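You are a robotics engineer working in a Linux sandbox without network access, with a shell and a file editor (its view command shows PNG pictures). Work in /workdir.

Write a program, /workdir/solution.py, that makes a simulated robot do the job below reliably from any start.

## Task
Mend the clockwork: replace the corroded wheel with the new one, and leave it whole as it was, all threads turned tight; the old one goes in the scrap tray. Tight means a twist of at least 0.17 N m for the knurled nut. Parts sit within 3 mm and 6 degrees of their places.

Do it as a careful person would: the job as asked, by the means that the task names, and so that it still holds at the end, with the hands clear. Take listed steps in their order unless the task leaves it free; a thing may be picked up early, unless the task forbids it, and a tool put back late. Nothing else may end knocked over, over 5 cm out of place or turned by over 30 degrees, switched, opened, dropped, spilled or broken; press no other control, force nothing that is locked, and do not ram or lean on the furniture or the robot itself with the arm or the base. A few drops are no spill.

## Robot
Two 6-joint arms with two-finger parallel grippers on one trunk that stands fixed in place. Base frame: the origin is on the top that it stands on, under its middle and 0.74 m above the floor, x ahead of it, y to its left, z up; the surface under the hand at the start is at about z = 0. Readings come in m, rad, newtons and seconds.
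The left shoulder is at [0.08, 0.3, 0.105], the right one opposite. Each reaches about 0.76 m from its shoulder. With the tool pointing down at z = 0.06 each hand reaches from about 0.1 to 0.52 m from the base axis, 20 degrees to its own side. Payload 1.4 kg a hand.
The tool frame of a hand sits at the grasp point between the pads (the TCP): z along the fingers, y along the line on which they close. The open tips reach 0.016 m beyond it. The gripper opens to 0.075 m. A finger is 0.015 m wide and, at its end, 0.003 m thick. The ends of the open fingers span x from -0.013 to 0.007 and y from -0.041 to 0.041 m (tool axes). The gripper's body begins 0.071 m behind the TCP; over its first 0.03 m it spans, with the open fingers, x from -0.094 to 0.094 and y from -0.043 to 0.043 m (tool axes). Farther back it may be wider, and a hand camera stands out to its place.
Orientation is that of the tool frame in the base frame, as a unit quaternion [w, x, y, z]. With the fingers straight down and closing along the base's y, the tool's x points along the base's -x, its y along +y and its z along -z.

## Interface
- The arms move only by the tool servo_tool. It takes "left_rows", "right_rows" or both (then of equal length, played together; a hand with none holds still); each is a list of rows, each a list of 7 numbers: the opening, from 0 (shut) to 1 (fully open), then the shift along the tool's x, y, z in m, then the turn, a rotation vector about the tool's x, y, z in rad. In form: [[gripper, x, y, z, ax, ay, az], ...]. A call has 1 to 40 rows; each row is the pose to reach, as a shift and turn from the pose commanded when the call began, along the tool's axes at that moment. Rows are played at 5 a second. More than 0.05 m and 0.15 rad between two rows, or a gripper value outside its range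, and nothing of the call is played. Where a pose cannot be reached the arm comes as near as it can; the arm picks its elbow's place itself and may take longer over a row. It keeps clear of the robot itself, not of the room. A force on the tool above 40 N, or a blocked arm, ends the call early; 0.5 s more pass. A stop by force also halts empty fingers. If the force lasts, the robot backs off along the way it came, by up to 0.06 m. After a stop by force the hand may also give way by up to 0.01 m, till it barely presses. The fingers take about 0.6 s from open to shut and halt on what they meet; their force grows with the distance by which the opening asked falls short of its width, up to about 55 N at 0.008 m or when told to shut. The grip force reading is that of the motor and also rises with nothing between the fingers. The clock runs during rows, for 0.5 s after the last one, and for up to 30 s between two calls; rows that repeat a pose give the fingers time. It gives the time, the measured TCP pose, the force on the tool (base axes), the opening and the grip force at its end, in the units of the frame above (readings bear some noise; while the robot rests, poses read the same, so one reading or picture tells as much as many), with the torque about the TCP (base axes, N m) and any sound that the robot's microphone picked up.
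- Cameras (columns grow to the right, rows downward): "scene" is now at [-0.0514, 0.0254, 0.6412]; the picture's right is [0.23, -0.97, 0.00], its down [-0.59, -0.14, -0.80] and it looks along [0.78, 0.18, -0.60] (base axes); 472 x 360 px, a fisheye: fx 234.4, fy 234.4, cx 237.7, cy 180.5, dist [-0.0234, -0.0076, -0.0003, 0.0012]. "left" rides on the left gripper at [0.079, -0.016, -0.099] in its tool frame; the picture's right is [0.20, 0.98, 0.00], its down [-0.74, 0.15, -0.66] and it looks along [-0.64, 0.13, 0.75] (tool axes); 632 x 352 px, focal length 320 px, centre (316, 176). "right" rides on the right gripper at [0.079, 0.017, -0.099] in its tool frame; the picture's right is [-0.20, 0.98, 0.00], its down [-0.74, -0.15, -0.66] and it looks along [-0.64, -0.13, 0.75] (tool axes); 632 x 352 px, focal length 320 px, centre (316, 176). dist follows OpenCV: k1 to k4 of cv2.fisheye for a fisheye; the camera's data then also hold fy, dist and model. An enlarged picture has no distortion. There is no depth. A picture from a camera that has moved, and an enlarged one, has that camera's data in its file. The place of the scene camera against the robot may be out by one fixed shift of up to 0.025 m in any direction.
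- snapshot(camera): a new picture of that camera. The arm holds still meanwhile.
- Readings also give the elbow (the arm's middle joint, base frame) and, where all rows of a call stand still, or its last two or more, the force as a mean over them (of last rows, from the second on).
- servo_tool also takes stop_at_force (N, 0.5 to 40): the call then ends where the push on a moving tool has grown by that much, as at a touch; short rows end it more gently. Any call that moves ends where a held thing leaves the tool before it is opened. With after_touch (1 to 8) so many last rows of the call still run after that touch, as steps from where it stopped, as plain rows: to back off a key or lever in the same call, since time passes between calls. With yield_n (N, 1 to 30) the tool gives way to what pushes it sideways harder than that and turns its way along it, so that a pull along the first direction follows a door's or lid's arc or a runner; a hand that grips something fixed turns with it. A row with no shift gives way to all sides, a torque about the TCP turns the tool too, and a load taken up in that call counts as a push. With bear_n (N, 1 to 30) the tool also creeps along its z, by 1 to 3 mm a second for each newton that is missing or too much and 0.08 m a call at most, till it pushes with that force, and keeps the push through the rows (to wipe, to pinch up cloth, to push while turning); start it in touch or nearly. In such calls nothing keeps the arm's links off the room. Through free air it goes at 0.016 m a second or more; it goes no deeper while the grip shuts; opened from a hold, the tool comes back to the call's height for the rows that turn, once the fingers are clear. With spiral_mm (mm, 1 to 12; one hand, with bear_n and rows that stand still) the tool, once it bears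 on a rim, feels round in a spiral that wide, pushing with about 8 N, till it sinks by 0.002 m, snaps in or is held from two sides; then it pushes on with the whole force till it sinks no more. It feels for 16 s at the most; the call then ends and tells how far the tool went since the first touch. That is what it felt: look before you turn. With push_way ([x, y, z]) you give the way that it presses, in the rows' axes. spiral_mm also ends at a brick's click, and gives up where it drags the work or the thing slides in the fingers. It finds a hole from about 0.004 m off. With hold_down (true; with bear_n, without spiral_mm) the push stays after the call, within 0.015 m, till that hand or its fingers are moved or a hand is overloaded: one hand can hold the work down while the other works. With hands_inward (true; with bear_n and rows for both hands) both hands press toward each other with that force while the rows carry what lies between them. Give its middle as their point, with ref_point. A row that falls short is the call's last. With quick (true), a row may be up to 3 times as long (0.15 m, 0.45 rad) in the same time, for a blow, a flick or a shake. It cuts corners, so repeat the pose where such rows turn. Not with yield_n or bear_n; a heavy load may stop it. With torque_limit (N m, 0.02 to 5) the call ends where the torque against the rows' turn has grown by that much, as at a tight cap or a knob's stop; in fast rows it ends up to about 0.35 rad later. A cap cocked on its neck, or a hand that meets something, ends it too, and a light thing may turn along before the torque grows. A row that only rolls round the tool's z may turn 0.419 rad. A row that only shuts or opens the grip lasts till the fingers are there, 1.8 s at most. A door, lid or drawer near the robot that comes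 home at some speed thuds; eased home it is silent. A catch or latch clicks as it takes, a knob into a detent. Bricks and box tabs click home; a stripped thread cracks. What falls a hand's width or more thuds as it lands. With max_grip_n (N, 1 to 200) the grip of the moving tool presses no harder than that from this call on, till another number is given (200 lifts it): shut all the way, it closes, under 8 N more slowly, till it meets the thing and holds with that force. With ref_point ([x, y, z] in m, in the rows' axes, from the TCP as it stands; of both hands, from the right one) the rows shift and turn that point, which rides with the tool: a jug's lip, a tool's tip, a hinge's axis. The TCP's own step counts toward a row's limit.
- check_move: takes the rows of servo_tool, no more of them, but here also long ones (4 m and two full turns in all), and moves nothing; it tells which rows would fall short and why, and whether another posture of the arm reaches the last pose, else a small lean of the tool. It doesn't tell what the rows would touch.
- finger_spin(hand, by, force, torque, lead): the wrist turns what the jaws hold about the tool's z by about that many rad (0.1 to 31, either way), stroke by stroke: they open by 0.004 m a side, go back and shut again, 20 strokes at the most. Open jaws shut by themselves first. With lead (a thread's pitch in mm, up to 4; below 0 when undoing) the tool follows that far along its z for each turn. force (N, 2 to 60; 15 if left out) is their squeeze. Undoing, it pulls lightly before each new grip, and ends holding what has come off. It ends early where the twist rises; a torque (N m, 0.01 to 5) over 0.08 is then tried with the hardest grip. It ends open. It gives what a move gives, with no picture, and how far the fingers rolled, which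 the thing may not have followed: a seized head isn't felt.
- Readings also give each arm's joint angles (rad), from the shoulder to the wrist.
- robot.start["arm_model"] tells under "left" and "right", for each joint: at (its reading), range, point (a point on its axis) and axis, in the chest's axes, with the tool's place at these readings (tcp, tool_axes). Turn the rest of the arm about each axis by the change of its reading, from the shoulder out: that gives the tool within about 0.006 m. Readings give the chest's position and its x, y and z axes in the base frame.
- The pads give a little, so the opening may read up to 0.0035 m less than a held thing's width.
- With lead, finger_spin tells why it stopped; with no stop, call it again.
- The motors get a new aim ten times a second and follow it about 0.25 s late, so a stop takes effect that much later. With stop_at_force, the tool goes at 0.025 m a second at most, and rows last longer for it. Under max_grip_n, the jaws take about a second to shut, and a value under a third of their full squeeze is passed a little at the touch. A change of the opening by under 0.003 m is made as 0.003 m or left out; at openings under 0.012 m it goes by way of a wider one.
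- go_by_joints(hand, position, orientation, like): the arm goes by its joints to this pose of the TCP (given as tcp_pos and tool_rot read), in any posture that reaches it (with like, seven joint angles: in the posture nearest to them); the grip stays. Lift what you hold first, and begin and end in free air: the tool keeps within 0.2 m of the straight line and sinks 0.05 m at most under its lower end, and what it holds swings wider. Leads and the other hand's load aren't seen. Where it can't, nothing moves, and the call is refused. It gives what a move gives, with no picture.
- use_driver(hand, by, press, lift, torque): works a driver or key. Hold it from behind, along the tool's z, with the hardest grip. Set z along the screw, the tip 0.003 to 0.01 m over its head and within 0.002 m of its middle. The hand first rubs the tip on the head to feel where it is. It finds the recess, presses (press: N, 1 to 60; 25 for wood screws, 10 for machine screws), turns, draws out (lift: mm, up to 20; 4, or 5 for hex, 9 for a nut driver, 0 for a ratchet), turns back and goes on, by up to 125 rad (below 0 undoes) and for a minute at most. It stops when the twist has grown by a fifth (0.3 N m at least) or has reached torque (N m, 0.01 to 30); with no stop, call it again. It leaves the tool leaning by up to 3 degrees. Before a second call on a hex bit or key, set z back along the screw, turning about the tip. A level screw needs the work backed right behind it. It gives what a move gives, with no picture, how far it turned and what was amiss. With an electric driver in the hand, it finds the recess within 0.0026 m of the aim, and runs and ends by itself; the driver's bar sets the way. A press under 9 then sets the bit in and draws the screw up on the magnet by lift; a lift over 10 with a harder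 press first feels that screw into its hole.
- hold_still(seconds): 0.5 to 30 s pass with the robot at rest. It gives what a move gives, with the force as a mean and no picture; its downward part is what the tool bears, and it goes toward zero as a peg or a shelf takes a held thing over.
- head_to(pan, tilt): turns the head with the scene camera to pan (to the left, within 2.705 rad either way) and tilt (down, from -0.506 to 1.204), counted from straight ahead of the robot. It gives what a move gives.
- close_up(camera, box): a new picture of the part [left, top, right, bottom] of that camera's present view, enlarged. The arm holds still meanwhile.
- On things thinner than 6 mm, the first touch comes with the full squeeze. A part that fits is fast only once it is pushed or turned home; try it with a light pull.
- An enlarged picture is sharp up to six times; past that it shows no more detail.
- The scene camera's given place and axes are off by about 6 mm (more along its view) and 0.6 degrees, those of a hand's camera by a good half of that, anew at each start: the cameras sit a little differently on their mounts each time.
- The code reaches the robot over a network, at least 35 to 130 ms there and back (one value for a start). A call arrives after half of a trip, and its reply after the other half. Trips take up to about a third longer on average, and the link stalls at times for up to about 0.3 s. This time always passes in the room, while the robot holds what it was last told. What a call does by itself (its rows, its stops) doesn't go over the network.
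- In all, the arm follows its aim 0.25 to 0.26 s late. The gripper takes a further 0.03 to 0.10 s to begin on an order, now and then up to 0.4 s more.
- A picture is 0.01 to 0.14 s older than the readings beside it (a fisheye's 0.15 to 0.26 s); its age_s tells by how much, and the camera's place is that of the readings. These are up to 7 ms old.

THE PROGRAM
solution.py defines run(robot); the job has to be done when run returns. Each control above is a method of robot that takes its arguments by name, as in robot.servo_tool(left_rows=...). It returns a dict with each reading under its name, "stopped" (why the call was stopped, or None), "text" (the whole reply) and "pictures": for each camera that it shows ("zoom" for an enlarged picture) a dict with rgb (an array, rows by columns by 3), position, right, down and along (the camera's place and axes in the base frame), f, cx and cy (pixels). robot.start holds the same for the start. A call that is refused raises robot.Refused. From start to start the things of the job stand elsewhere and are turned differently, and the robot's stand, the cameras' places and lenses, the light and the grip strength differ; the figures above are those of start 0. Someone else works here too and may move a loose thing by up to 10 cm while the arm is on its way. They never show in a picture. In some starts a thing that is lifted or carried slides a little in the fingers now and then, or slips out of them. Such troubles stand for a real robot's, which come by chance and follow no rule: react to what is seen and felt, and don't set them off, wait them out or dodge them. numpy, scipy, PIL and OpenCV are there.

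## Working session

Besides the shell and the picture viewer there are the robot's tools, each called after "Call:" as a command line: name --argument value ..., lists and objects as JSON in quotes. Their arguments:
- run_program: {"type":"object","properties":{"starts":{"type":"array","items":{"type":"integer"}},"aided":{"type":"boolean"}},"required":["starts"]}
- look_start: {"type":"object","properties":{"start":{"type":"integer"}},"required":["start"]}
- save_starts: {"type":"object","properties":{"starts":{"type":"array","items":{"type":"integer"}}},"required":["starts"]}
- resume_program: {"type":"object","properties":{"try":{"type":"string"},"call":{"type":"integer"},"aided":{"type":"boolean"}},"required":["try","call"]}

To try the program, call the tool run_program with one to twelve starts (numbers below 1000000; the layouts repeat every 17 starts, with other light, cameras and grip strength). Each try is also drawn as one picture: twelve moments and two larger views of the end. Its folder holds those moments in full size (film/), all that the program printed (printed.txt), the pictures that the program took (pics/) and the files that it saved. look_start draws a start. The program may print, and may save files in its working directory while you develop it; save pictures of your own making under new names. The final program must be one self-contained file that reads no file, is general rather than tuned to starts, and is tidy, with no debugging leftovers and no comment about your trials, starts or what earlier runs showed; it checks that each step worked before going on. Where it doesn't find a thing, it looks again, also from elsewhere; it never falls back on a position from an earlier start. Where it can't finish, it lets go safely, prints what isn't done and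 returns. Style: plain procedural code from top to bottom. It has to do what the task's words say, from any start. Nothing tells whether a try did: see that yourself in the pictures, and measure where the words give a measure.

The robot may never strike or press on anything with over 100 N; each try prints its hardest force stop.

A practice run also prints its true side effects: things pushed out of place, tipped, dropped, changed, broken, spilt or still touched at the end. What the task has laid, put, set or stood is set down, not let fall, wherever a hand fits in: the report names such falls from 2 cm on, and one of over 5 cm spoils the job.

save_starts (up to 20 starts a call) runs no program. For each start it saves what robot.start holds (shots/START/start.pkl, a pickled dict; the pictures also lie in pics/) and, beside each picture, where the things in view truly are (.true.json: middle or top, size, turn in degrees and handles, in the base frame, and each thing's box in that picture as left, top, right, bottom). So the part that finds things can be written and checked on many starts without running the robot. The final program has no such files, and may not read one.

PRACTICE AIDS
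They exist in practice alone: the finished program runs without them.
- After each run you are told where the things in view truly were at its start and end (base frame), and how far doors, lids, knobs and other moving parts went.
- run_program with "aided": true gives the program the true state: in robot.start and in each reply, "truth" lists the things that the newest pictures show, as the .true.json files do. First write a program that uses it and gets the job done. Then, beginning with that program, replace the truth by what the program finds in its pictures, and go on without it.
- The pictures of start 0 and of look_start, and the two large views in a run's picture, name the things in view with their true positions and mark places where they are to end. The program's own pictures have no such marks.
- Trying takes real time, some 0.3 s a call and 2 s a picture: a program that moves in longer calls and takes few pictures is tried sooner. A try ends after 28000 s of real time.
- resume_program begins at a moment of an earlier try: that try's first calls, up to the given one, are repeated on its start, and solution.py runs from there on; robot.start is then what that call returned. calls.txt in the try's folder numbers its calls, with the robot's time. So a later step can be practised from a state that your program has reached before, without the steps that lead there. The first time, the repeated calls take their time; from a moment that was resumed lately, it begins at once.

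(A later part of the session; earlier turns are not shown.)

```bash
cd /workdir; ls; ls dev; cat dev/mk; wc -l dev/*.py
```

```text
__pycache__
dev
pics
runs
shots
solution.py
start0
T005.pkl
arm.py
ba0.py
ba1.py
ba2.py
base.py
dbg.py
e1.py
e2.py
e3.py
e4.py
e5.py
e6.py
e7.py
err.py
err2.py
fing.py
fit.py
kin.py
mk
mont.py
shapes.py
util.py
vis.py
#!/bin/sh
cd /workdir/dev; cat vis.py fit.py shapes.py arm.py dbg.py $1 > ../solution.py; python3 -m py_compile ../solution.py
  224 dev/arm.py
   21 dev/ba0.py
   45 dev/ba1.py
   51 dev/ba2.py
   40 dev/base.py
   73 dev/dbg.py
   31 dev/e1.py
   34 dev/e2.py
   23 dev/e3.py
   22 dev/e4.py
   26 dev/e5.py
   30 dev/e6.py
   36 dev/e7.py
    8 dev/err.py
   27 dev/err2.py
   57 dev/fing.py
   76 dev/fit.py
   34 dev/kin.py
   11 dev/mont.py
   47 dev/shapes.py
   14 dev/util.py
  137 dev/vis.py
 1067 total
```

```bash
cd /workdir/dev; cat vis.py fit.py shapes.py
```

```text
import numpy as np, cv2
from scipy.spatial.transform import Rotation


def frame(p=(0, 0, 0), R=None):
    T = np.eye(4)
    T[:3, 3] = p
    if R is not None:
        T[:3, :3] = R
    return T


def rot(v):
    return cv2.Rodrigues(np.asarray(v, float))[0]


def rotvec(R):
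    return Rotation.from_matrix(R).as_rotvec()


def flat(x, y, z, yaw=0.0):
    return frame((x, y, z), rot((0, 0, yaw)))


def inv(T):
    return frame(-T[:3, :3].T @ T[:3, 3], T[:3, :3].T)


def apply(T, P):
    return np.asarray(P, float) @ T[:3, :3].T + T[:3, 3]


def unit(v):
    return v / np.maximum(np.linalg.norm(v, axis=-1, keepdims=True), 1e-12)


def ring(r, z, x=0.0, y=0.0, n=40):
    a = (np.arange(n) + 0.5) * 2 * np.pi / n
    c, s, o = np.cos(a), np.sin(a), np.zeros(n)
    return np.c_[x + r * c, y + r * s, o + z, -s, c, o]


def line(a, b, n):
    a, b = np.array(a, float), np.array(b, float)
    t = (np.arange(n)[:, None] + 0.5) / n
    return np.c_[a + t * (b - a), np.tile(unit(b - a), (n, 1))]


def oblong(hx, hy, z, nx, ny):
    return np.vstack([line((-hx, s * hy, z), (hx, s * hy, z), nx) for s in (-1, 1)]
                     + [line((s * hx, -hy, z), (s * hx, hy, z), ny) for s in (-1, 1)])


def outline(shape, eye):
    """Edge points with tangents of a shape, with the flanks of its cylinders as seen from eye."""
    E = [shape["edges"]]
    for x, y, r, z0, z1, n in shape["cyls"]:
        d = eye[:2] - (x, y)
        if n:
            for s in (-1, 1):
                a = np.arctan2(d[1], d[0]) + s * np.arccos(min(1.0, r / np.hypot(*d)))
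                q = (x + r * np.cos(a), y + r * np.sin(a))
                E.append(line((*q, z0), (*q, z1), n))
    return np.vstack(E)


def hidden(P, eye, shape, grow):
    """Which of the points P the solids of a shape, grown by that much, hide from eye."""
    D = eye - P
    D[np.abs(D) < 1e-9] = 1e-9
    out = np.zeros(len(P), bool)
    for x, y, r, z0, z1, _ in shape["cyls"]:
        ta, tb = (z0 - grow - P[:, 2]) / D[:, 2], (z1 + grow - P[:, 2]) / D[:, 2]
        q = P[:, :2] - (x, y)
        a, b = (D[:, :2] ** 2).sum(1), (q * D[:, :2]).sum(1)
        disc = b * b - a * ((q * q).sum(1) - (r + grow) ** 2)
        w = np.sqrt(np.maximum(disc, 0))
        lo = np.maximum(np.maximum(np.minimum(ta, tb), (-b - w) / a), 0)
        hi = np.minimum(np.minimum(np.maximum(ta, tb), (-b + w) / a), 1)
        out |= (disc > 0) & (lo < hi)
    for hx, hy, z0, z1 in shape["boxes"]:
        ta = (np.array([-hx, -hy, z0]) - grow - P) / D
        tb = (np.array([hx, hy, z1]) + grow - P) / D
        out |= np.maximum(np.minimum(ta, tb).max(1), 0) < np.minimum(np.maximum(ta, tb).min(1), 1)
    return out


def view_of(pic):
    """A picture with its camera's pose and its colour gradients."""
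    img = cv2.GaussianBlur(np.log(pic["rgb"].astype(np.float32) + 40), (0, 0), 1.0)
    gx, gy = cv2.Sobel(img, cv2.CV_32F, 1, 0) / 8, cv2.Sobel(img, cv2.CV_32F, 0, 1) / 8
    grad = np.dstack([(gx * gx).sum(2), (gx * gy).sum(2), (gy * gy).sum(2)])
    R = Rotation.from_matrix(np.array([pic["right"], pic["down"], pic["along"]]).T).as_matrix()
    return {"rgb": pic["rgb"], "grad": grad, "f": pic["f"], "c": np.array([pic["cx"], pic["cy"]]) - 0.5,
            "grain": max(np.sqrt(np.percentile(grad[..., 0] + grad[..., 2], 40)), 0.003),
            "pose": frame(pic["position"], R), "free": np.ones(img.shape[:2], np.uint8)}


def pixels(view, Q):
    return Q[..., :2] / np.maximum(Q[..., 2:], 1e-3) * view["f"] + view["c"]


def in_sight(view, E, T, blockers):
    """Mask of the edge points E (frame T in the camera) that lie in the picture and are not hidden."""
    Q = apply(T, E[:, :3])
    u = np.round(pixels(view, Q)).astype(int)
    h, w = view["free"].shape
    ok = (Q[:, 2] > 0.02) & (u[:, 0] > 2) & (u[:, 0] < w - 3) & (u[:, 1] > 2) & (u[:, 1] < h - 3)
    ok[ok] = view["free"][u[ok, 1], u[ok, 0]] > 0
    for shape, B, grow in blockers:
        Bi = inv(B)
        ok[ok] = ~hidden(apply(Bi, Q[ok]), Bi[:3, 3], shape, grow)
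    return ok


def normals(view, E, T):
    Q = apply(T, E[:, :3])
    u = pixels(view, Q)
    t = unit(pixels(view, Q + 1e-4 * E[:, 3:] @ T[:3, :3].T) - u)
    return Q, u, np.c_[-t[:, 1], t[:, 0]]


def edge_peaks(view, u, n, reach):
    """Offsets and strengths of the picture's edges along the normals n through the pixels u."""
    s = np.arange(-reach - 1, reach + 2, dtype=np.float32)
    at = (u[:, None] + s[None, :, None] * n[:, None]).astype(np.float32)
    g = cv2.remap(view["grad"], at[..., 0], at[..., 1], cv2.INTER_LINEAR)
    free = cv2.remap(view["free"], at[..., 0], at[..., 1], cv2.INTER_NEAREST)
    nx, ny = n[:, :1], n[:, 1:]
    across = np.maximum(g[..., 0] * nx * nx + 2 * g[..., 1] * nx * ny + g[..., 2] * ny * ny, 1e-12)
    aligned = np.clip((across / (g[..., 0] + g[..., 2] + 1e-12) - 0.7) / 0.2, 0, 1)
    m = np.sqrt(across)
    a, b, c = m[:, :-2], m[:, 1:-1], m[:, 2:]
    peak = (b > a) & (b >= c) & (free[:, 1:-1] > 0)
    offset = s[1:-1] + np.clip(0.5 * (a - c) / np.minimum(a - 2 * b + c, -1e-9), -0.5, 0.5)
    q = (b / (3 * view["grain"])) ** 3
    return offset, peak * aligned[:, 1:-1] * q / (1 + q)


def twist(d):
    return frame(d[:3], rot(d[3:]))


def untwist(T):
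    return np.r_[T[:3, 3], rotvec(T[:3, :3])]


def spread(shift, turn):
    """Covariance of a pose from the standard deviations of its shift (m) and its turn (degrees)."""
    return np.diag(np.r_[np.ones(3) * shift, np.radians(np.ones(3) * turn)] ** 2)


def seen_edges(view, parts, T, others):
    """Visible edge points, in the frame T, of the parts (shape, pose in T); others (shape, pose) only hide."""
    eye = inv(T)[:3, 3]
    E = []
    for part, B in parts:
        e = outline(part, apply(inv(B), eye))
        E.append(np.c_[apply(B, e[:, :3]), e[:, 3:] @ B[:3, :3].T])
    E = np.vstack(E)
    blockers = [(part, T @ B, -0.0003) for part, B in parts] + [(part, B, 0.0005) for part, B in others]
    return E[in_sight(view, E, T, blockers)]


def settle(view, E, T0, C, d, blurs):
    """Draw the edges E, at T0 twisted by d, onto the picture's edges. C is the prior covariance of d."""
    Ci = np.linalg.inv(C)
    for blur in blurs:
        T = T0 @ twist(d)
        Q, u, n = normals(view, E, T)
        offset, strength = edge_peaks(view, u, n, int(2.5 * blur + 2))
        g = view["f"] / Q[:, 2:] * np.c_[n, -(n * Q[:, :2]).sum(1, keepdims=True) / Q[:, 2:]] @ T0[:3, :3]
        J = np.c_[g, np.cross(E[:, :3] @ rot(d[3:]).T, g)]
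        step = np.zeros(6)
        for _ in range(4):
            w = strength * np.exp(-0.5 * ((offset - (J @ step)[:, None]) / blur) ** 2)
            total = w.sum(1)
            y = (w * offset).sum(1) / (total + 1e-9)
            JW = J.T * (total / (total + 0.3) / (2 * blur) ** 2)
            H = JW @ J + Ci
            step = np.linalg.solve(H, JW @ y - Ci @ d)
        d = d + step
    hits = (strength * np.exp(-0.5 * ((offset - (J @ step)[:, None]) / max(blur, 1.0)) ** 2)).max(1)
    return d, np.linalg.inv(H), hits


def fit(view, parts, T0, C, others=(), tries=8, turns=(0.0,)):
    """Best pose in the camera's frame of a group of parts that is expected at T0 with covariance C."""
    rng = np.random.default_rng(1)
    root = np.linalg.cholesky(C)
    fine = 1.0 if view["f"] < 700 else 1.5
    best = {"pose": T0, "cov": C, "score": 0.0, "count": 0, "merit": -np.inf}
    for turn in turns:
        Tk = T0 @ flat(0, 0, 0, turn)
        turned = np.kron(np.eye(2), rot((0, 0, -turn)))
        Ck = turned @ C @ turned.T
        E = seen_edges(view, parts, Tk, others)
        if len(E) < 12:
            continue
        u = pixels(view, apply(Tk, E[:, :3]))
        starts = [np.zeros(6)] + [turned @ root @ rng.normal(size=6) for _ in range(max(tries - 1, 6))]
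        wander = np.mean([np.abs(pixels(view, apply(Tk @ twist(d), E[:, :3])) - u).mean() for d in starts[1:]])
        ladder = [b * fine for b in (8, 6, 4, 3, 2, 1.4) if b * fine < 1.5 * wander] + [fine]
        for k, d in enumerate(starts[:tries]):
            d = settle(view, E[::2] if len(E) > 200 else E, Tk, Ck, d, ladder[min(k % 3, len(ladder) - 1):])[0]
            E1 = seen_edges(view, parts, Tk @ twist(d), others)
            if len(E1) < 12:
                continue
            d, cov, hits = settle(view, E1, Tk, Ck, d, [fine, 0.7 * fine])
            merit = hits.sum() / (len(hits) + 10) - 0.002 * d @ np.linalg.solve(Ck, d)
            if merit > best["merit"]:
                best = {"pose": Tk @ twist(d), "cov": cov, "score": hits.mean(), "count": len(hits), "merit": merit}
    return best


# ---------------------------------------------------------------- the parts (metres, each in its own frame)

POST_X = 0.088
SEAT = {"barrel": (-0.040, 0.012, 0.032), "old": (-0.009, -0.012, 0.039), "new": (-0.009, -0.012, 0.039),
        "third": (0.023, 0.0065, 0.046), "escape": (0.0534, -0.009, 0.053), "bridge": (0.0, 0.0, 0.082),
        "nut 1": (-POST_X, 0.0, 0.085), "nut 2": (POST_X, 0.0, 0.085)}


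def shape(edges, cyls=(), boxes=()):
    return {"edges": np.vstack(edges), "cyls": list(cyls), "boxes": list(boxes)}


def wheel(r):
    return shape([ring(0.0065, 0.025, n=20)], [(0, 0, r, 0, 0.003, 0), (0, 0, 0.0065, 0.003, 0.025, 6)])


SHAPE = {
    "stand": shape([oblong(0.0996, 0.0495, 0.0267, 60, 30), oblong(0.11, 0.0599, 0.0217, 30, 16)]
                   + [ring(0.00205, 0.0962, s * POST_X, n=12) for s in (-1, 1)],
                   [(s * POST_X, 0, 0.0059, 0.027, 0.082, 16) for s in (-1, 1)]),
    "bridge": shape([oblong(0.0997, 0.0117, 0.0028, 50, 8), ring(0.0253, 0.0155, n=60)],
                    [(0, 0, 0.0269, 0.003, 0.014, 4)], [(0.0997, 0.0117, 0, 0.0028)]),
    "nut 1": shape([ring(0.0032, 0.013, n=16), ring(0.0123, 0.0122, n=30)], [(0, 0, 0.012, 0, 0.0105, 0)]),
    "barrel": wheel(0.034), "old": wheel(0.03), "new": wheel(0.03), "third": wheel(0.026), "escape": wheel(0.021)}
SHAPE["nut 2"] = SHAPE["nut 1"]


def finger_edges(width):
    E = []
    for s in (-1, 1):
        def at(x, y, z):
            return x, s * (width / 2 + y), z
        E += [line(at(0.0045, 0.00295, 0.0153), at(0.00495, 0.0074, -0.0113), 16),
              line(at(0.00495, 0.0074, -0.0113), at(0.0051, 0.0172, -0.035), 12),
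              line(at(0.0045, 0.0003, 0.016), at(0.0045, 0.0017, 0.016), 4),
              line(at(0.0035, 0.0, 0.016), at(-0.0081, 0.0, 0.0153), 8),
              line(at(-0.0081, 0.0, 0.0153), at(-0.0382, 0.0011, -0.02), 16)]
    return np.vstack(E)


def finger_hulls(width):
    tip = [(0.005, 0, 0.0165), (0.005, 0.003, 0.016), (-0.0085, 0, 0.016), (-0.0085, 0.003, 0.016)]
    waist = [(0.005, 0, -0.0113), (0.005, 0.0075, -0.0113), (-0.031, 0, -0.0113), (-0.031, 0.0075, -0.0113)]
    root = [(0.007, 0, -0.06), (0.007, 0.03, -0.06), (-0.075, 0, -0.06), (-0.075, 0.03, -0.06)]
    return [(np.array(h) + (0, width / 2, 0)) * (1, s, 1) for h in (tip + waist, waist + root) for s in (-1, 1)]
```

```bash
cd /workdir/dev; cat arm.py dbg.py; cat e6.py e7.py; cat util.py mont.py
```

```text
# ---------------------------------------------------------------- the arms

JOINTS = [0, 1, 3, 4, 5, 6]
ARM = {}
WORLD = {"stand": None, "fitted": {}, "loose": {}, "held": {}}


def tool_reading(reply, hand):
    return frame(reply[hand + "_tcp_pos"], Rotation.from_quat(np.roll(reply[hand + "_tool_rot"], -1)).as_matrix())


def take_readings(reply):
    for hand, arm in ARM.items():
        q = np.array(reply[hand + "_joint angles"])[JOINTS]
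        moved = np.abs(q - arm["q"])
        if moved.max() > 0.002:
            arm["P"][:6, :6] += np.diag(np.minimum(0.0015 + 0.03 * moved, 0.006) ** 2)
        arm.update(q=q, read=tool_reading(reply, hand), width=reply[hand + "_grip_width"],
                   force=np.array(reply[hand + "_wrist_force"]), moment=np.array(reply[hand + "_moment"]))
    return reply


def set_up_arms(start):
    for hand in ("left", "right"):
        model, chest = start["arm_model"][hand], np.array(start["chest position"])
        home = frame(model["tcp"] + chest, Rotation.from_matrix(np.array(model["tool_axes"]).T).as_matrix())
        pic = start["pictures"][hand]
        mount = inv(tool_reading(start, hand)) @ view_of(pic)["pose"]
        ARM[hand] = {"at": np.array(model["at"])[JOINTS], "range": np.array(model["range"])[JOINTS],
                     "point": np.array(model["point"])[JOINTS] + chest, "axis": unit(np.array(model["axis"])[JOINTS]),
                     "home": home, "q": np.array(model["at"])[JOINTS], "grip": 1.0, "aim": tool_reading(start, hand),
                     "told mount": mount, "mount": mount, "error": np.zeros(9),
                     "lens": (pic["f"], np.array([pic["cx"], pic["cy"]]), pic["rgb"].shape[:2]),
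                     "P": np.diag(np.r_[np.radians([1.5, 1.2, 1.2, 2, 2, 2]), 0.007, 0.007, 0.002] ** 2)}
    take_readings(start)


def forward(hand, q):
    """Pose of the tool at the joint angles q, and its Jacobian in base axes."""
    arm = ARM[hand]
    T, points, axes = np.eye(4), [], []
    for point, axis, angle in zip(arm["point"], arm["axis"], q - arm["at"]):
        points.append(apply(T, point))
        axes.append(T[:3, :3] @ axis)
        R = rot(axis * angle)
        T = T @ frame(point - R @ point, R)
    T = T @ arm["home"]
    return T, np.vstack([np.cross(axes, T[:3, 3] - points).T, np.transpose(axes)])


def true_tool(hand, read=None):
    """Where the tool truly is: its reading, corrected by the learnt joint offsets and base shift."""
    arm = ARM[hand]
    q, error = arm["q"], arm["error"]
    return (frame(error[6:]) @ forward(hand, q + error[:6])[0] @ inv(forward(hand, q)[0])
            @ (arm["read"] if read is None else read))


def joints_for(hand, W, margin=0.02):
    """Joint readings that truly bring the tool to W, or None if it is out of reach."""
    arm = ARM[hand]
    W = frame(-arm["error"][6:]) @ W
    d = W[:3, 3] - arm["point"][0]
    bearing = np.arctan2(d[1], d[0])
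    twisted = (np.arctan2(-W[0, 1], W[1, 1]) - bearing + np.pi) % (2 * np.pi) - np.pi
    q = arm["at"].copy()
    q[0], q[5] = bearing * arm["axis"][0][2], np.clip(twisted * np.sign(arm["axis"][5][2]), -2, 2)
    lo, hi = arm["range"][:, 0] + margin + arm["error"][:6], arm["range"][:, 1] - margin + arm["error"][:6]
    lo[2] = 0.35
    scale = np.array([1, 1, 1, 0.2, 0.2, 0.2])
    for _ in range(25):
        T, J = forward(hand, q)
        e = np.r_[W[:3, 3] - T[:3, 3], rotvec(W[:3, :3] @ T[:3, :3].T)] * scale
        if np.linalg.norm(e) < 2e-5:
            return q - arm["error"][:6]
        J = J * scale[:, None]
        step = np.linalg.solve(J.T @ J + 1e-5 * np.eye(6), J.T @ e)
        q = np.clip(q + step * min(1.0, 0.5 / np.abs(step).max()), lo, hi)
    return None


def reading_for(hand, W):
    """The reading at which the tool truly stands at W, for a W near its present pose."""
    arm = ARM[hand]
    q = arm["q"].copy()
    offset = inv(forward(hand, q)[0]) @ arm["read"]
    goal = frame(-arm["error"][6:]) @ W @ inv(offset)
    for _ in range(8):
        T, J = forward(hand, q + arm["error"][:6])
        e = np.r_[goal[:3, 3] - T[:3, 3], rotvec(goal[:3, :3] @ T[:3, :3].T)]
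        q = q + np.linalg.solve(J.T @ J + 1e-6 * np.eye(6), J.T @ e)
    return forward(hand, q)[0] @ offset


def pointing(p, yaw, lean=0.0):
    """Tool pose at p, fingers down, camera looking toward yaw, finger tips leant that way by lean."""
    return frame(p, rot((0, 0, yaw)) @ rot((0, np.pi - lean, 0)))


def play(robot, hand, poses, grips=None, **options):
    """Send the tool through these poses (as readings), one row each."""
    arm = ARM[hand]
    grips = [arm["grip"]] * len(poses) if grips is None else grips
    rows = [[float(g), *map(float, untwist(inv(arm["aim"]) @ W))] for g, W in zip(grips, poses)]
    reply = take_readings(robot.servo_tool(**{hand + "_rows": rows}, **options))
    arm.update(aim=arm["read"] if reply["stopped"] else poses[-1], grip=grips[-1])
    return reply


def between(A, B, step=0.03, turn=0.13):
    d = untwist(inv(A) @ B)
    n = int(max(1, np.ceil(np.linalg.norm(d[:3]) / step), np.ceil(np.linalg.norm(d[3:]) / turn)))
    return [A @ twist(d * i / n) for i in range(1, n + 1)]


def move(robot, hand, W, step=0.03, width=None, **options):
    """Straight move to the true pose W nearby."""
    poses = between(ARM[hand]["aim"], reading_for(hand, W), step)
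    return play(robot, hand, poses, None if width is None else [width / 0.075] * len(poses), **options)


def swing(robot, hand, W, width=None):
    """Longer move through free air to the true pose W, joint by joint at an even height."""
    arm = ARM[hand]
    q0, q1 = arm["q"], joints_for(hand, W)
    A, B = forward(hand, q0)[0], forward(hand, q1)[0]
    path = [forward(hand, q0 + t * (q1 - q0))[0] for t in np.linspace(0, 1, 41)]
    for t, T in zip(np.linspace(0, 1, 41), path):
        T[2, 3] = max(T[2, 3], A[2, 3] + t * (B[2, 3] - A[2, 3]))
    d = np.array([untwist(inv(a) @ b) for a, b in zip(path, path[1:])])
    cost = np.r_[0, np.cumsum(np.maximum(np.linalg.norm(d[:, :3], axis=1) / 0.036,
                                         np.linalg.norm(d[:, 3:], axis=1) / 0.13))]
    n = int(np.ceil(cost[-1] + 1e-6))
    poses = []
    for c in np.linspace(0, cost[-1], n + 1)[1:]:
        i = min(np.searchsorted(cost, c, side="right") - 1, 39)
        poses.append(path[i] @ twist(d[i] * (c - cost[i]) / max(cost[i + 1] - cost[i], 1e-9)))
    poses[:1] = between(arm["aim"], poses[0], 0.045, 0.145)
    for i in range(0, len(poses), 20):
        part = poses[i:i + 20]
        reply = play(robot, hand, part, None if width is None else [width / 0.075] * len(part))
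    return reply


def set_grip(robot, hand, width, rows=1, **options):
    return play(robot, hand, [ARM[hand]["aim"]] * rows, [width / 0.075] * rows, **options)


# ---------------------------------------------------------------- looking with a hand

def look(robot, hand, point=None, size=None):
    """A picture of the hand's camera, enlarged to a field of that size round a point if one is given."""
    arm = ARM[hand]
    if point is None:
        view = view_of(robot.snapshot(camera=hand)["pictures"][hand])
    else:
        f, centre, (h, w) = arm["lens"]
        Q = apply(inv(true_tool(hand) @ arm["mount"]), point)
        half = np.array([w, h]) / h * np.clip(f * size / Q[2], h / 6, h) / 2
        u = np.clip(Q[:2] / Q[2] * f + centre, half, (w, h) - half)
        box = [float(x) for x in (*(u - half), *(u + half))]
        view = view_of(robot.close_up(camera=hand, box=box)["pictures"]["zoom"])
    view["read"] = view["pose"] @ inv(arm["told mount"])
    for hull in finger_hulls(arm["width"]):
        u = pixels(view, apply(inv(arm["mount"]), hull))
        cv2.fillConvexPoly(view["free"], cv2.convexHull(np.round(u).astype(np.int32)), 0)
    view["free"] = cv2.erode(view["free"], np.ones((5, 5), np.uint8))
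    return view


def camera_pose(hand, view):
    return true_tool(hand, view["read"]) @ ARM[hand]["mount"]


def calibrate_camera(hand, pic):
    """Find from the outline of the open fingers how the camera truly sits on the hand."""
    arm = ARM[hand]
    found = fit(view_of(pic), [(shape([finger_edges(0.075)]), np.eye(4))], inv(arm["told mount"]),
                spread(0.004, 0.01), tries=24)
    arm["mount"] = inv(found["pose"])
    return found["score"]


def movement_parts():
    return [(SHAPE["stand"], np.eye(4))] + [(SHAPE[name], B) for name, B in WORLD["fitted"].items()]


def held_part(hand):
    if hand not in WORLD["held"]:
        return []
    name, B = WORLD["held"][hand]
    return [(SHAPE[name], inv(ARM[hand]["mount"]) @ B)]


def error_jacobian(hand, S):
    """How the pose S, as the hand's camera sees it, twists with the arm's errors."""
    T, J = forward(hand, ARM[hand]["q"] + ARM[hand]["error"][:6])
    J = np.c_[J, np.eye(6, 3)]
    J[:3] += np.cross(J[3:].T, S[:3, 3] - T[:3, 3] - ARM[hand]["error"][6:]).T
    return -np.kron(np.eye(2), S[:3, :3].T) @ J


def sight_stand(hand, view):
    """Learn the arm's present error from where the stand shows in its camera. False if it doesn't show."""
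    arm, S = ARM[hand], WORLD["stand"]
    G = error_jacobian(hand, S)
    T0 = inv(camera_pose(hand, view)) @ S
    wide = np.trace(arm["P"][:6, :6]) > 0.002
    for extra, tries in ((0.0, 120 if wide else 6), (1.0, 120)):
        P = arm["P"] + extra * np.diag(np.r_[np.radians(np.full(6, 0.7)), 0.005, 0.005, 0.0005] ** 2)
        C = G @ P @ G.T
        found = fit(view, movement_parts(), T0, C, held_part(hand), tries)
        if found["score"] > 0.7:
            break
    trace("stand", hand, view, found, movement_parts(), held_part(hand), T0)
    if found["score"] < 0.55 or found["count"] < 30:
        return False
    K = P @ G.T @ np.linalg.inv(C)
    for _ in range(4):
        arm["error"] = arm["error"] + K @ untwist(inv(S) @ camera_pose(hand, view) @ found["pose"])
    arm["P"] = P - K @ (C - found["cov"]) @ K.T
    return True


import pickle, time, os
np.set_printoptions(precision=4, suppress=True, linewidth=170)
DBG = {"n": 0, "f": open("trace.txt", "w"), "log": [], "t": 0}


def say(*a):
    print("[%d %.0fs]" % (len(DBG["log"]), DBG["t"]), *a, file=DBG["f"], flush=True)


def trace(tag, hand, view, found, parts, others, T0):
    DBG["n"] += 1
    im = view["rgb"].copy()
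    im[view["free"] == 0] = im[view["free"] == 0] // 2 + np.array([0, 0, 50], np.uint8)
    E = seen_edges(view, parts, found["pose"], others)
    for p in pixels(view, apply(found["pose"], E[:, :3])):
        cv2.circle(im, tuple(np.round(p * 16).astype(int)), 10, (255, 0, 0), -1, cv2.LINE_AA, 4)
    cv2.putText(im, "%s %.2f" % (tag, found["score"]), (3, 28), 0, 0.45, (255, 255, 0), 1)
    cv2.imwrite("v%03d.jpg" % DBG["n"], im[:, :, ::-1], [cv2.IMWRITE_JPEG_QUALITY, 92])
    D = inv(T0) @ found["pose"]
    ref = inv(T0)[:3, 3] + 0.13 * inv(T0)[:3, 2] if tag == "stand" else np.zeros(3)
    say("v%03d" % DBG["n"], tag, hand, "s %.2f n %d" % (found["score"], found["count"]), "d", ((apply(D, ref) - ref) * 1000).round(1), np.degrees(rotvec(D[:3, :3])).round(1))
    pickle.dump({"tag": tag, "hand": hand, "call": len(DBG["log"]), "found": found, "T0": T0, "others": others, "parts": parts, "free": np.packbits(view["free"]),
                 "pic": DBG.get("pic"), "ARM": ARM, "WORLD": WORLD}, open("v%03d.pkl" % DBG["n"], "wb"))


class Log:
    def __init__(s, robot):
        s.r = robot; s.start = robot.start; s.Refused = robot.Refused

    def __getattr__(s, name):
        f = getattr(s.r, name)

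        def g(**k):
            t = time.time(); r = f(**k)
            rr = {a: b for a, b in r.items() if a != 'pictures'}
            rr['pictures'] = {c: {a: b for a, b in p.items() if a != 'rgb'} for c, p in r.get('pictures', {}).items()}
            if rr['pictures']: DBG["pic"] = list(rr['pictures'].values())[0]
            DBG["log"].append((len(DBG["log"]) + 1, name, k, rr, time.time() - t)); DBG["t"] = r.get("time_s", DBG["t"])
            if r["stopped"]: say("STOPPED", name, r["stopped"])
            extra = [l for l in r["text"].split("\n") if not l.startswith(("left_", "right_", "time_s", "chest", "head pan", "left joints", "right joints"))]
            if extra and name not in ("snapshot", "close_up"): say(name, " | ".join(extra))
            return r
        return g


def state(hand, tag=""):
    a = ARM[hand]; W = true_tool(hand)
    say(tag, hand, "stand-frame", (apply(inv(WORLD["stand"]), W[:3, 3]) * 1000).round(1), "lag", ((a["read"] - a["aim"])[:3, 3] * 1000).round(1),
        "tilt", np.degrees(W[:2, 2]).round(1), "q6 %.2f" % a["q"][5], "F", a["force"], "M", a["moment"], "w", a["width"])


def checkpoint(name):
    pickle.dump((ARM, WORLD), open("ck_%d_%s.pkl" % (len(DBG["log"]), name), "wb"))


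def restore(path):
    a, w = pickle.load(open(path, "rb")); ARM.update(a); WORLD.update(w)


def run(robot):
    try:
        main(Log(robot))
    finally:
        pickle.dump(DBG["log"], open("log.pkl", "wb"))


def restore_v(robot, path):
    d = pickle.load(open(path, "rb")); ARM.update(d["ARM"]); WORLD.update(d["WORLD"])
    if "left_tcp_pos" in robot.start:
        take_readings(robot.start)
        for a in ARM.values(): a["aim"] = a["read"]; a["grip"] = a["width"] / 0.075


def arc(h, p0, p1, y0, y1, rate=0.42):
    n = int(np.ceil(abs(y1 - y0) / rate))
    return [forward(h, joints_for(h, pointing(p0 + (p1 - p0) * i / n, y0 + (y1 - y0) * i / n)))[0] for i in range(1, n + 1)]


def main(robot):
    restore_v(robot, "/workdir/runs/008_start7/v018.pkl")
    h = "left"; S = WORLD["stand"]
    p = apply(S, (-0.088, 0, 0.1035 + 0.0043)); d = p - ARM[h]["point"][0]; b = np.arctan2(d[1], d[0]); y = b + 1.5
    move(robot, h, pointing(p, y)); turns = 4.27; A = 2.05
    for k in range(12):
        back = arc(h, p, p, y, b - A); p1 = p + (0, 0, 0.001 * 2 * A / 6.283); y = b + A
        fw = arc(h, p, p1 + (0, 0, 0.003), b - A, b + A)
        poses = [ARM[h]["aim"]] + back + [back[-1]] * 2 + fw
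        grips = [0.034 / 0.075] * (len(back) + 2) + [0.0] * (len(fw) + 1)
        play(robot, h, poses, grips, quick=True); p = p1; turns += 2 * A / 6.283
        state(h, "turns %.2f" % turns)
        if (ARM[h]["read"] - ARM[h]["aim"])[2, 3] > -0.002:
            move(robot, h, pointing(p + (0, 0, 0.007), y)); state(h, "pull")
            if (ARM[h]["read"] - ARM[h]["aim"])[2, 3] > -0.003: break
            move(robot, h, pointing(p, y))
    move(robot, h, pointing(p + (0, 0, 0.02), y)); state(h, "up")
    sight_stand(h, look(robot, h)); state(h)
    look(robot, h, true_tool(h)[:3, 3] - (0, 0, 0.012), 0.05)
    swing(robot, h, pointing(p + (0, 0, 0.035), b - 1.0)); sight_stand(h, look(robot, h)); state(h)
    look(robot, h, true_tool(h)[:3, 3] - (0, 0, 0.012), 0.025)
    look(robot, h, apply(S, (-0.088, 0, 0.09)), 0.025)
    checkpoint("off")


def arc(h, p0, p1, y0, y1, rate=0.42):
    n = int(np.ceil(abs(y1 - y0) / rate))
    return [forward(h, joints_for(h, pointing(p0 + (p1 - p0) * i / n, y0 + (y1 - y0) * i / n)))[0] for i in range(1, n + 1)]


def main(robot):
    restore("/workdir/runs/009_start7/ck_13_off.pkl")
    h = "left"; S = WORLD["stand"]
    p = apply(S, (-0.088, 0, 0.1035)); d = p - ARM[h]["point"][0]; b = np.arctan2(d[1], d[0]); y = b - 1.0
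    Z = np.array([0, 0, 1.0]); A = 2.05
    move(robot, h, pointing(p + Z * 0.014, y)); sight_stand(h, look(robot, h)); state(h)
    for k in range(2):
        e = p + Z * 0.014 - true_tool(h)[:3, 3]
        play(robot, h, [frame(e) @ ARM[h]["aim"]]); state(h)
    for k in range(6):
        play(robot, h, [frame(-Z * 0.002) @ ARM[h]["aim"]]); state(h, "down")
    p = p + Z * 0.006
    fw = arc(h, p - Z * 0.003, p - Z * 0.003, y, b - A); play(robot, h, fw, quick=True); y = b - A; turns = 1.05 / 6.283; state(h, "first")
    for k in range(10):
        back = arc(h, p, p, y, b + A); p1 = p - Z * 0.001 * 2 * A / 6.283
        fw = arc(h, p - Z * 0.001, p1 - Z * 0.001, b + A, b - A)
        poses = [back[0] @ np.eye(4)][:0] + [ARM[h]["aim"]] + back + [back[-1]] * 2 + fw
        grips = [0.034 / 0.075] * (len(back) + 2) + [0.0225 / 0.075] * (len(fw) + 1)
        r = play(robot, h, poses, grips, quick=True, torque_limit=0.15) if k > 6 else play(robot, h, poses, grips, quick=True)
        p = p1; turns += 2 * A / 6.283
        state(h, "turns %.2f grip %.1f" % (turns, r["left_grasp_force"]))
        if r["stopped"] or abs(ARM[h]["moment"][2]) > 0.15: break
    checkpoint("seated")
    set_grip(robot, h, 0.034); look(robot, h, p - Z * 0.01, 0.04)
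    swing(robot, h, pointing(p, b + 0.5)); set_grip(robot, h, 0)
    for k in range(1, 22):
        r = move(robot, h, pointing(p, b + 0.5 - 0.04 * k))
        say(k, "yawlag %.3f" % rotvec((ARM[h]["read"] @ inv(ARM[h]["aim"]))[:3, :3])[2], ARM[h]["moment"], ARM[h]["force"], r["left_grasp_force"])
    set_grip(robot, h, 0.034); sight_stand(h, look(robot, h))
import json,cv2,numpy as np,pickle,glob
np.set_printoptions(precision=4,suppress=True,linewidth=150)
def load(f):
    d=json.load(open(f[:-4]+'.json')); d={k:(np.array(v) if isinstance(v,list) else v) for k,v in d.items()}
    d['rgb']=cv2.imread(f)[:,:,::-1].copy(); return d
def dots(im,u,col,sc=1):
    for p in u:
        if abs(p).max()<5000: cv2.circle(im,tuple(np.round(((p+0.5)*sc-0.5)*16).astype(int)),12,col,-1,cv2.LINE_AA,4)
def grid(I,cols):
    H=max(i.shape[0] for i in I);W=max(i.shape[1] for i in I)
    M=np.zeros((H*((len(I)+cols-1)//cols),W*cols,3),np.uint8)
    for k,i in enumerate(I): M[k//cols*H:k//cols*H+i.shape[0],k%cols*W:k%cols*W+i.shape[1]]=i
    return M
def save(name,im): cv2.imwrite('/workdir/pics/'+name+'.png',im[:,:,::-1])
import sys,cv2,numpy as np,glob
# mont.py out cols scale files...
out,cols,sc=sys.argv[1],int(sys.argv[2]),float(sys.argv[3])
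I=[]
for f in sys.argv[4:]:
    im=cv2.imread(f); im=cv2.resize(im,None,fx=sc,fy=sc,interpolation=cv2.INTER_AREA if sc<1 else cv2.INTER_CUBIC)
    cv2.putText(im,f.split('/')[-1][:-4],(3,12),0,0.45,(0,255,255),1); I.append(im)
H=max(i.shape[0] for i in I);W=max(i.shape[1] for i in I)
M=np.zeros((H*((len(I)+cols-1)//cols),W*cols,3),np.uint8)
for k,i in enumerate(I): M[k//cols*H:k//cols*H+i.shape[0],k%cols*W:k%cols*W+i.shape[1]]=i
cv2.imwrite('/workdir/pics/'+out+'.png',M); print(M.shape)
```

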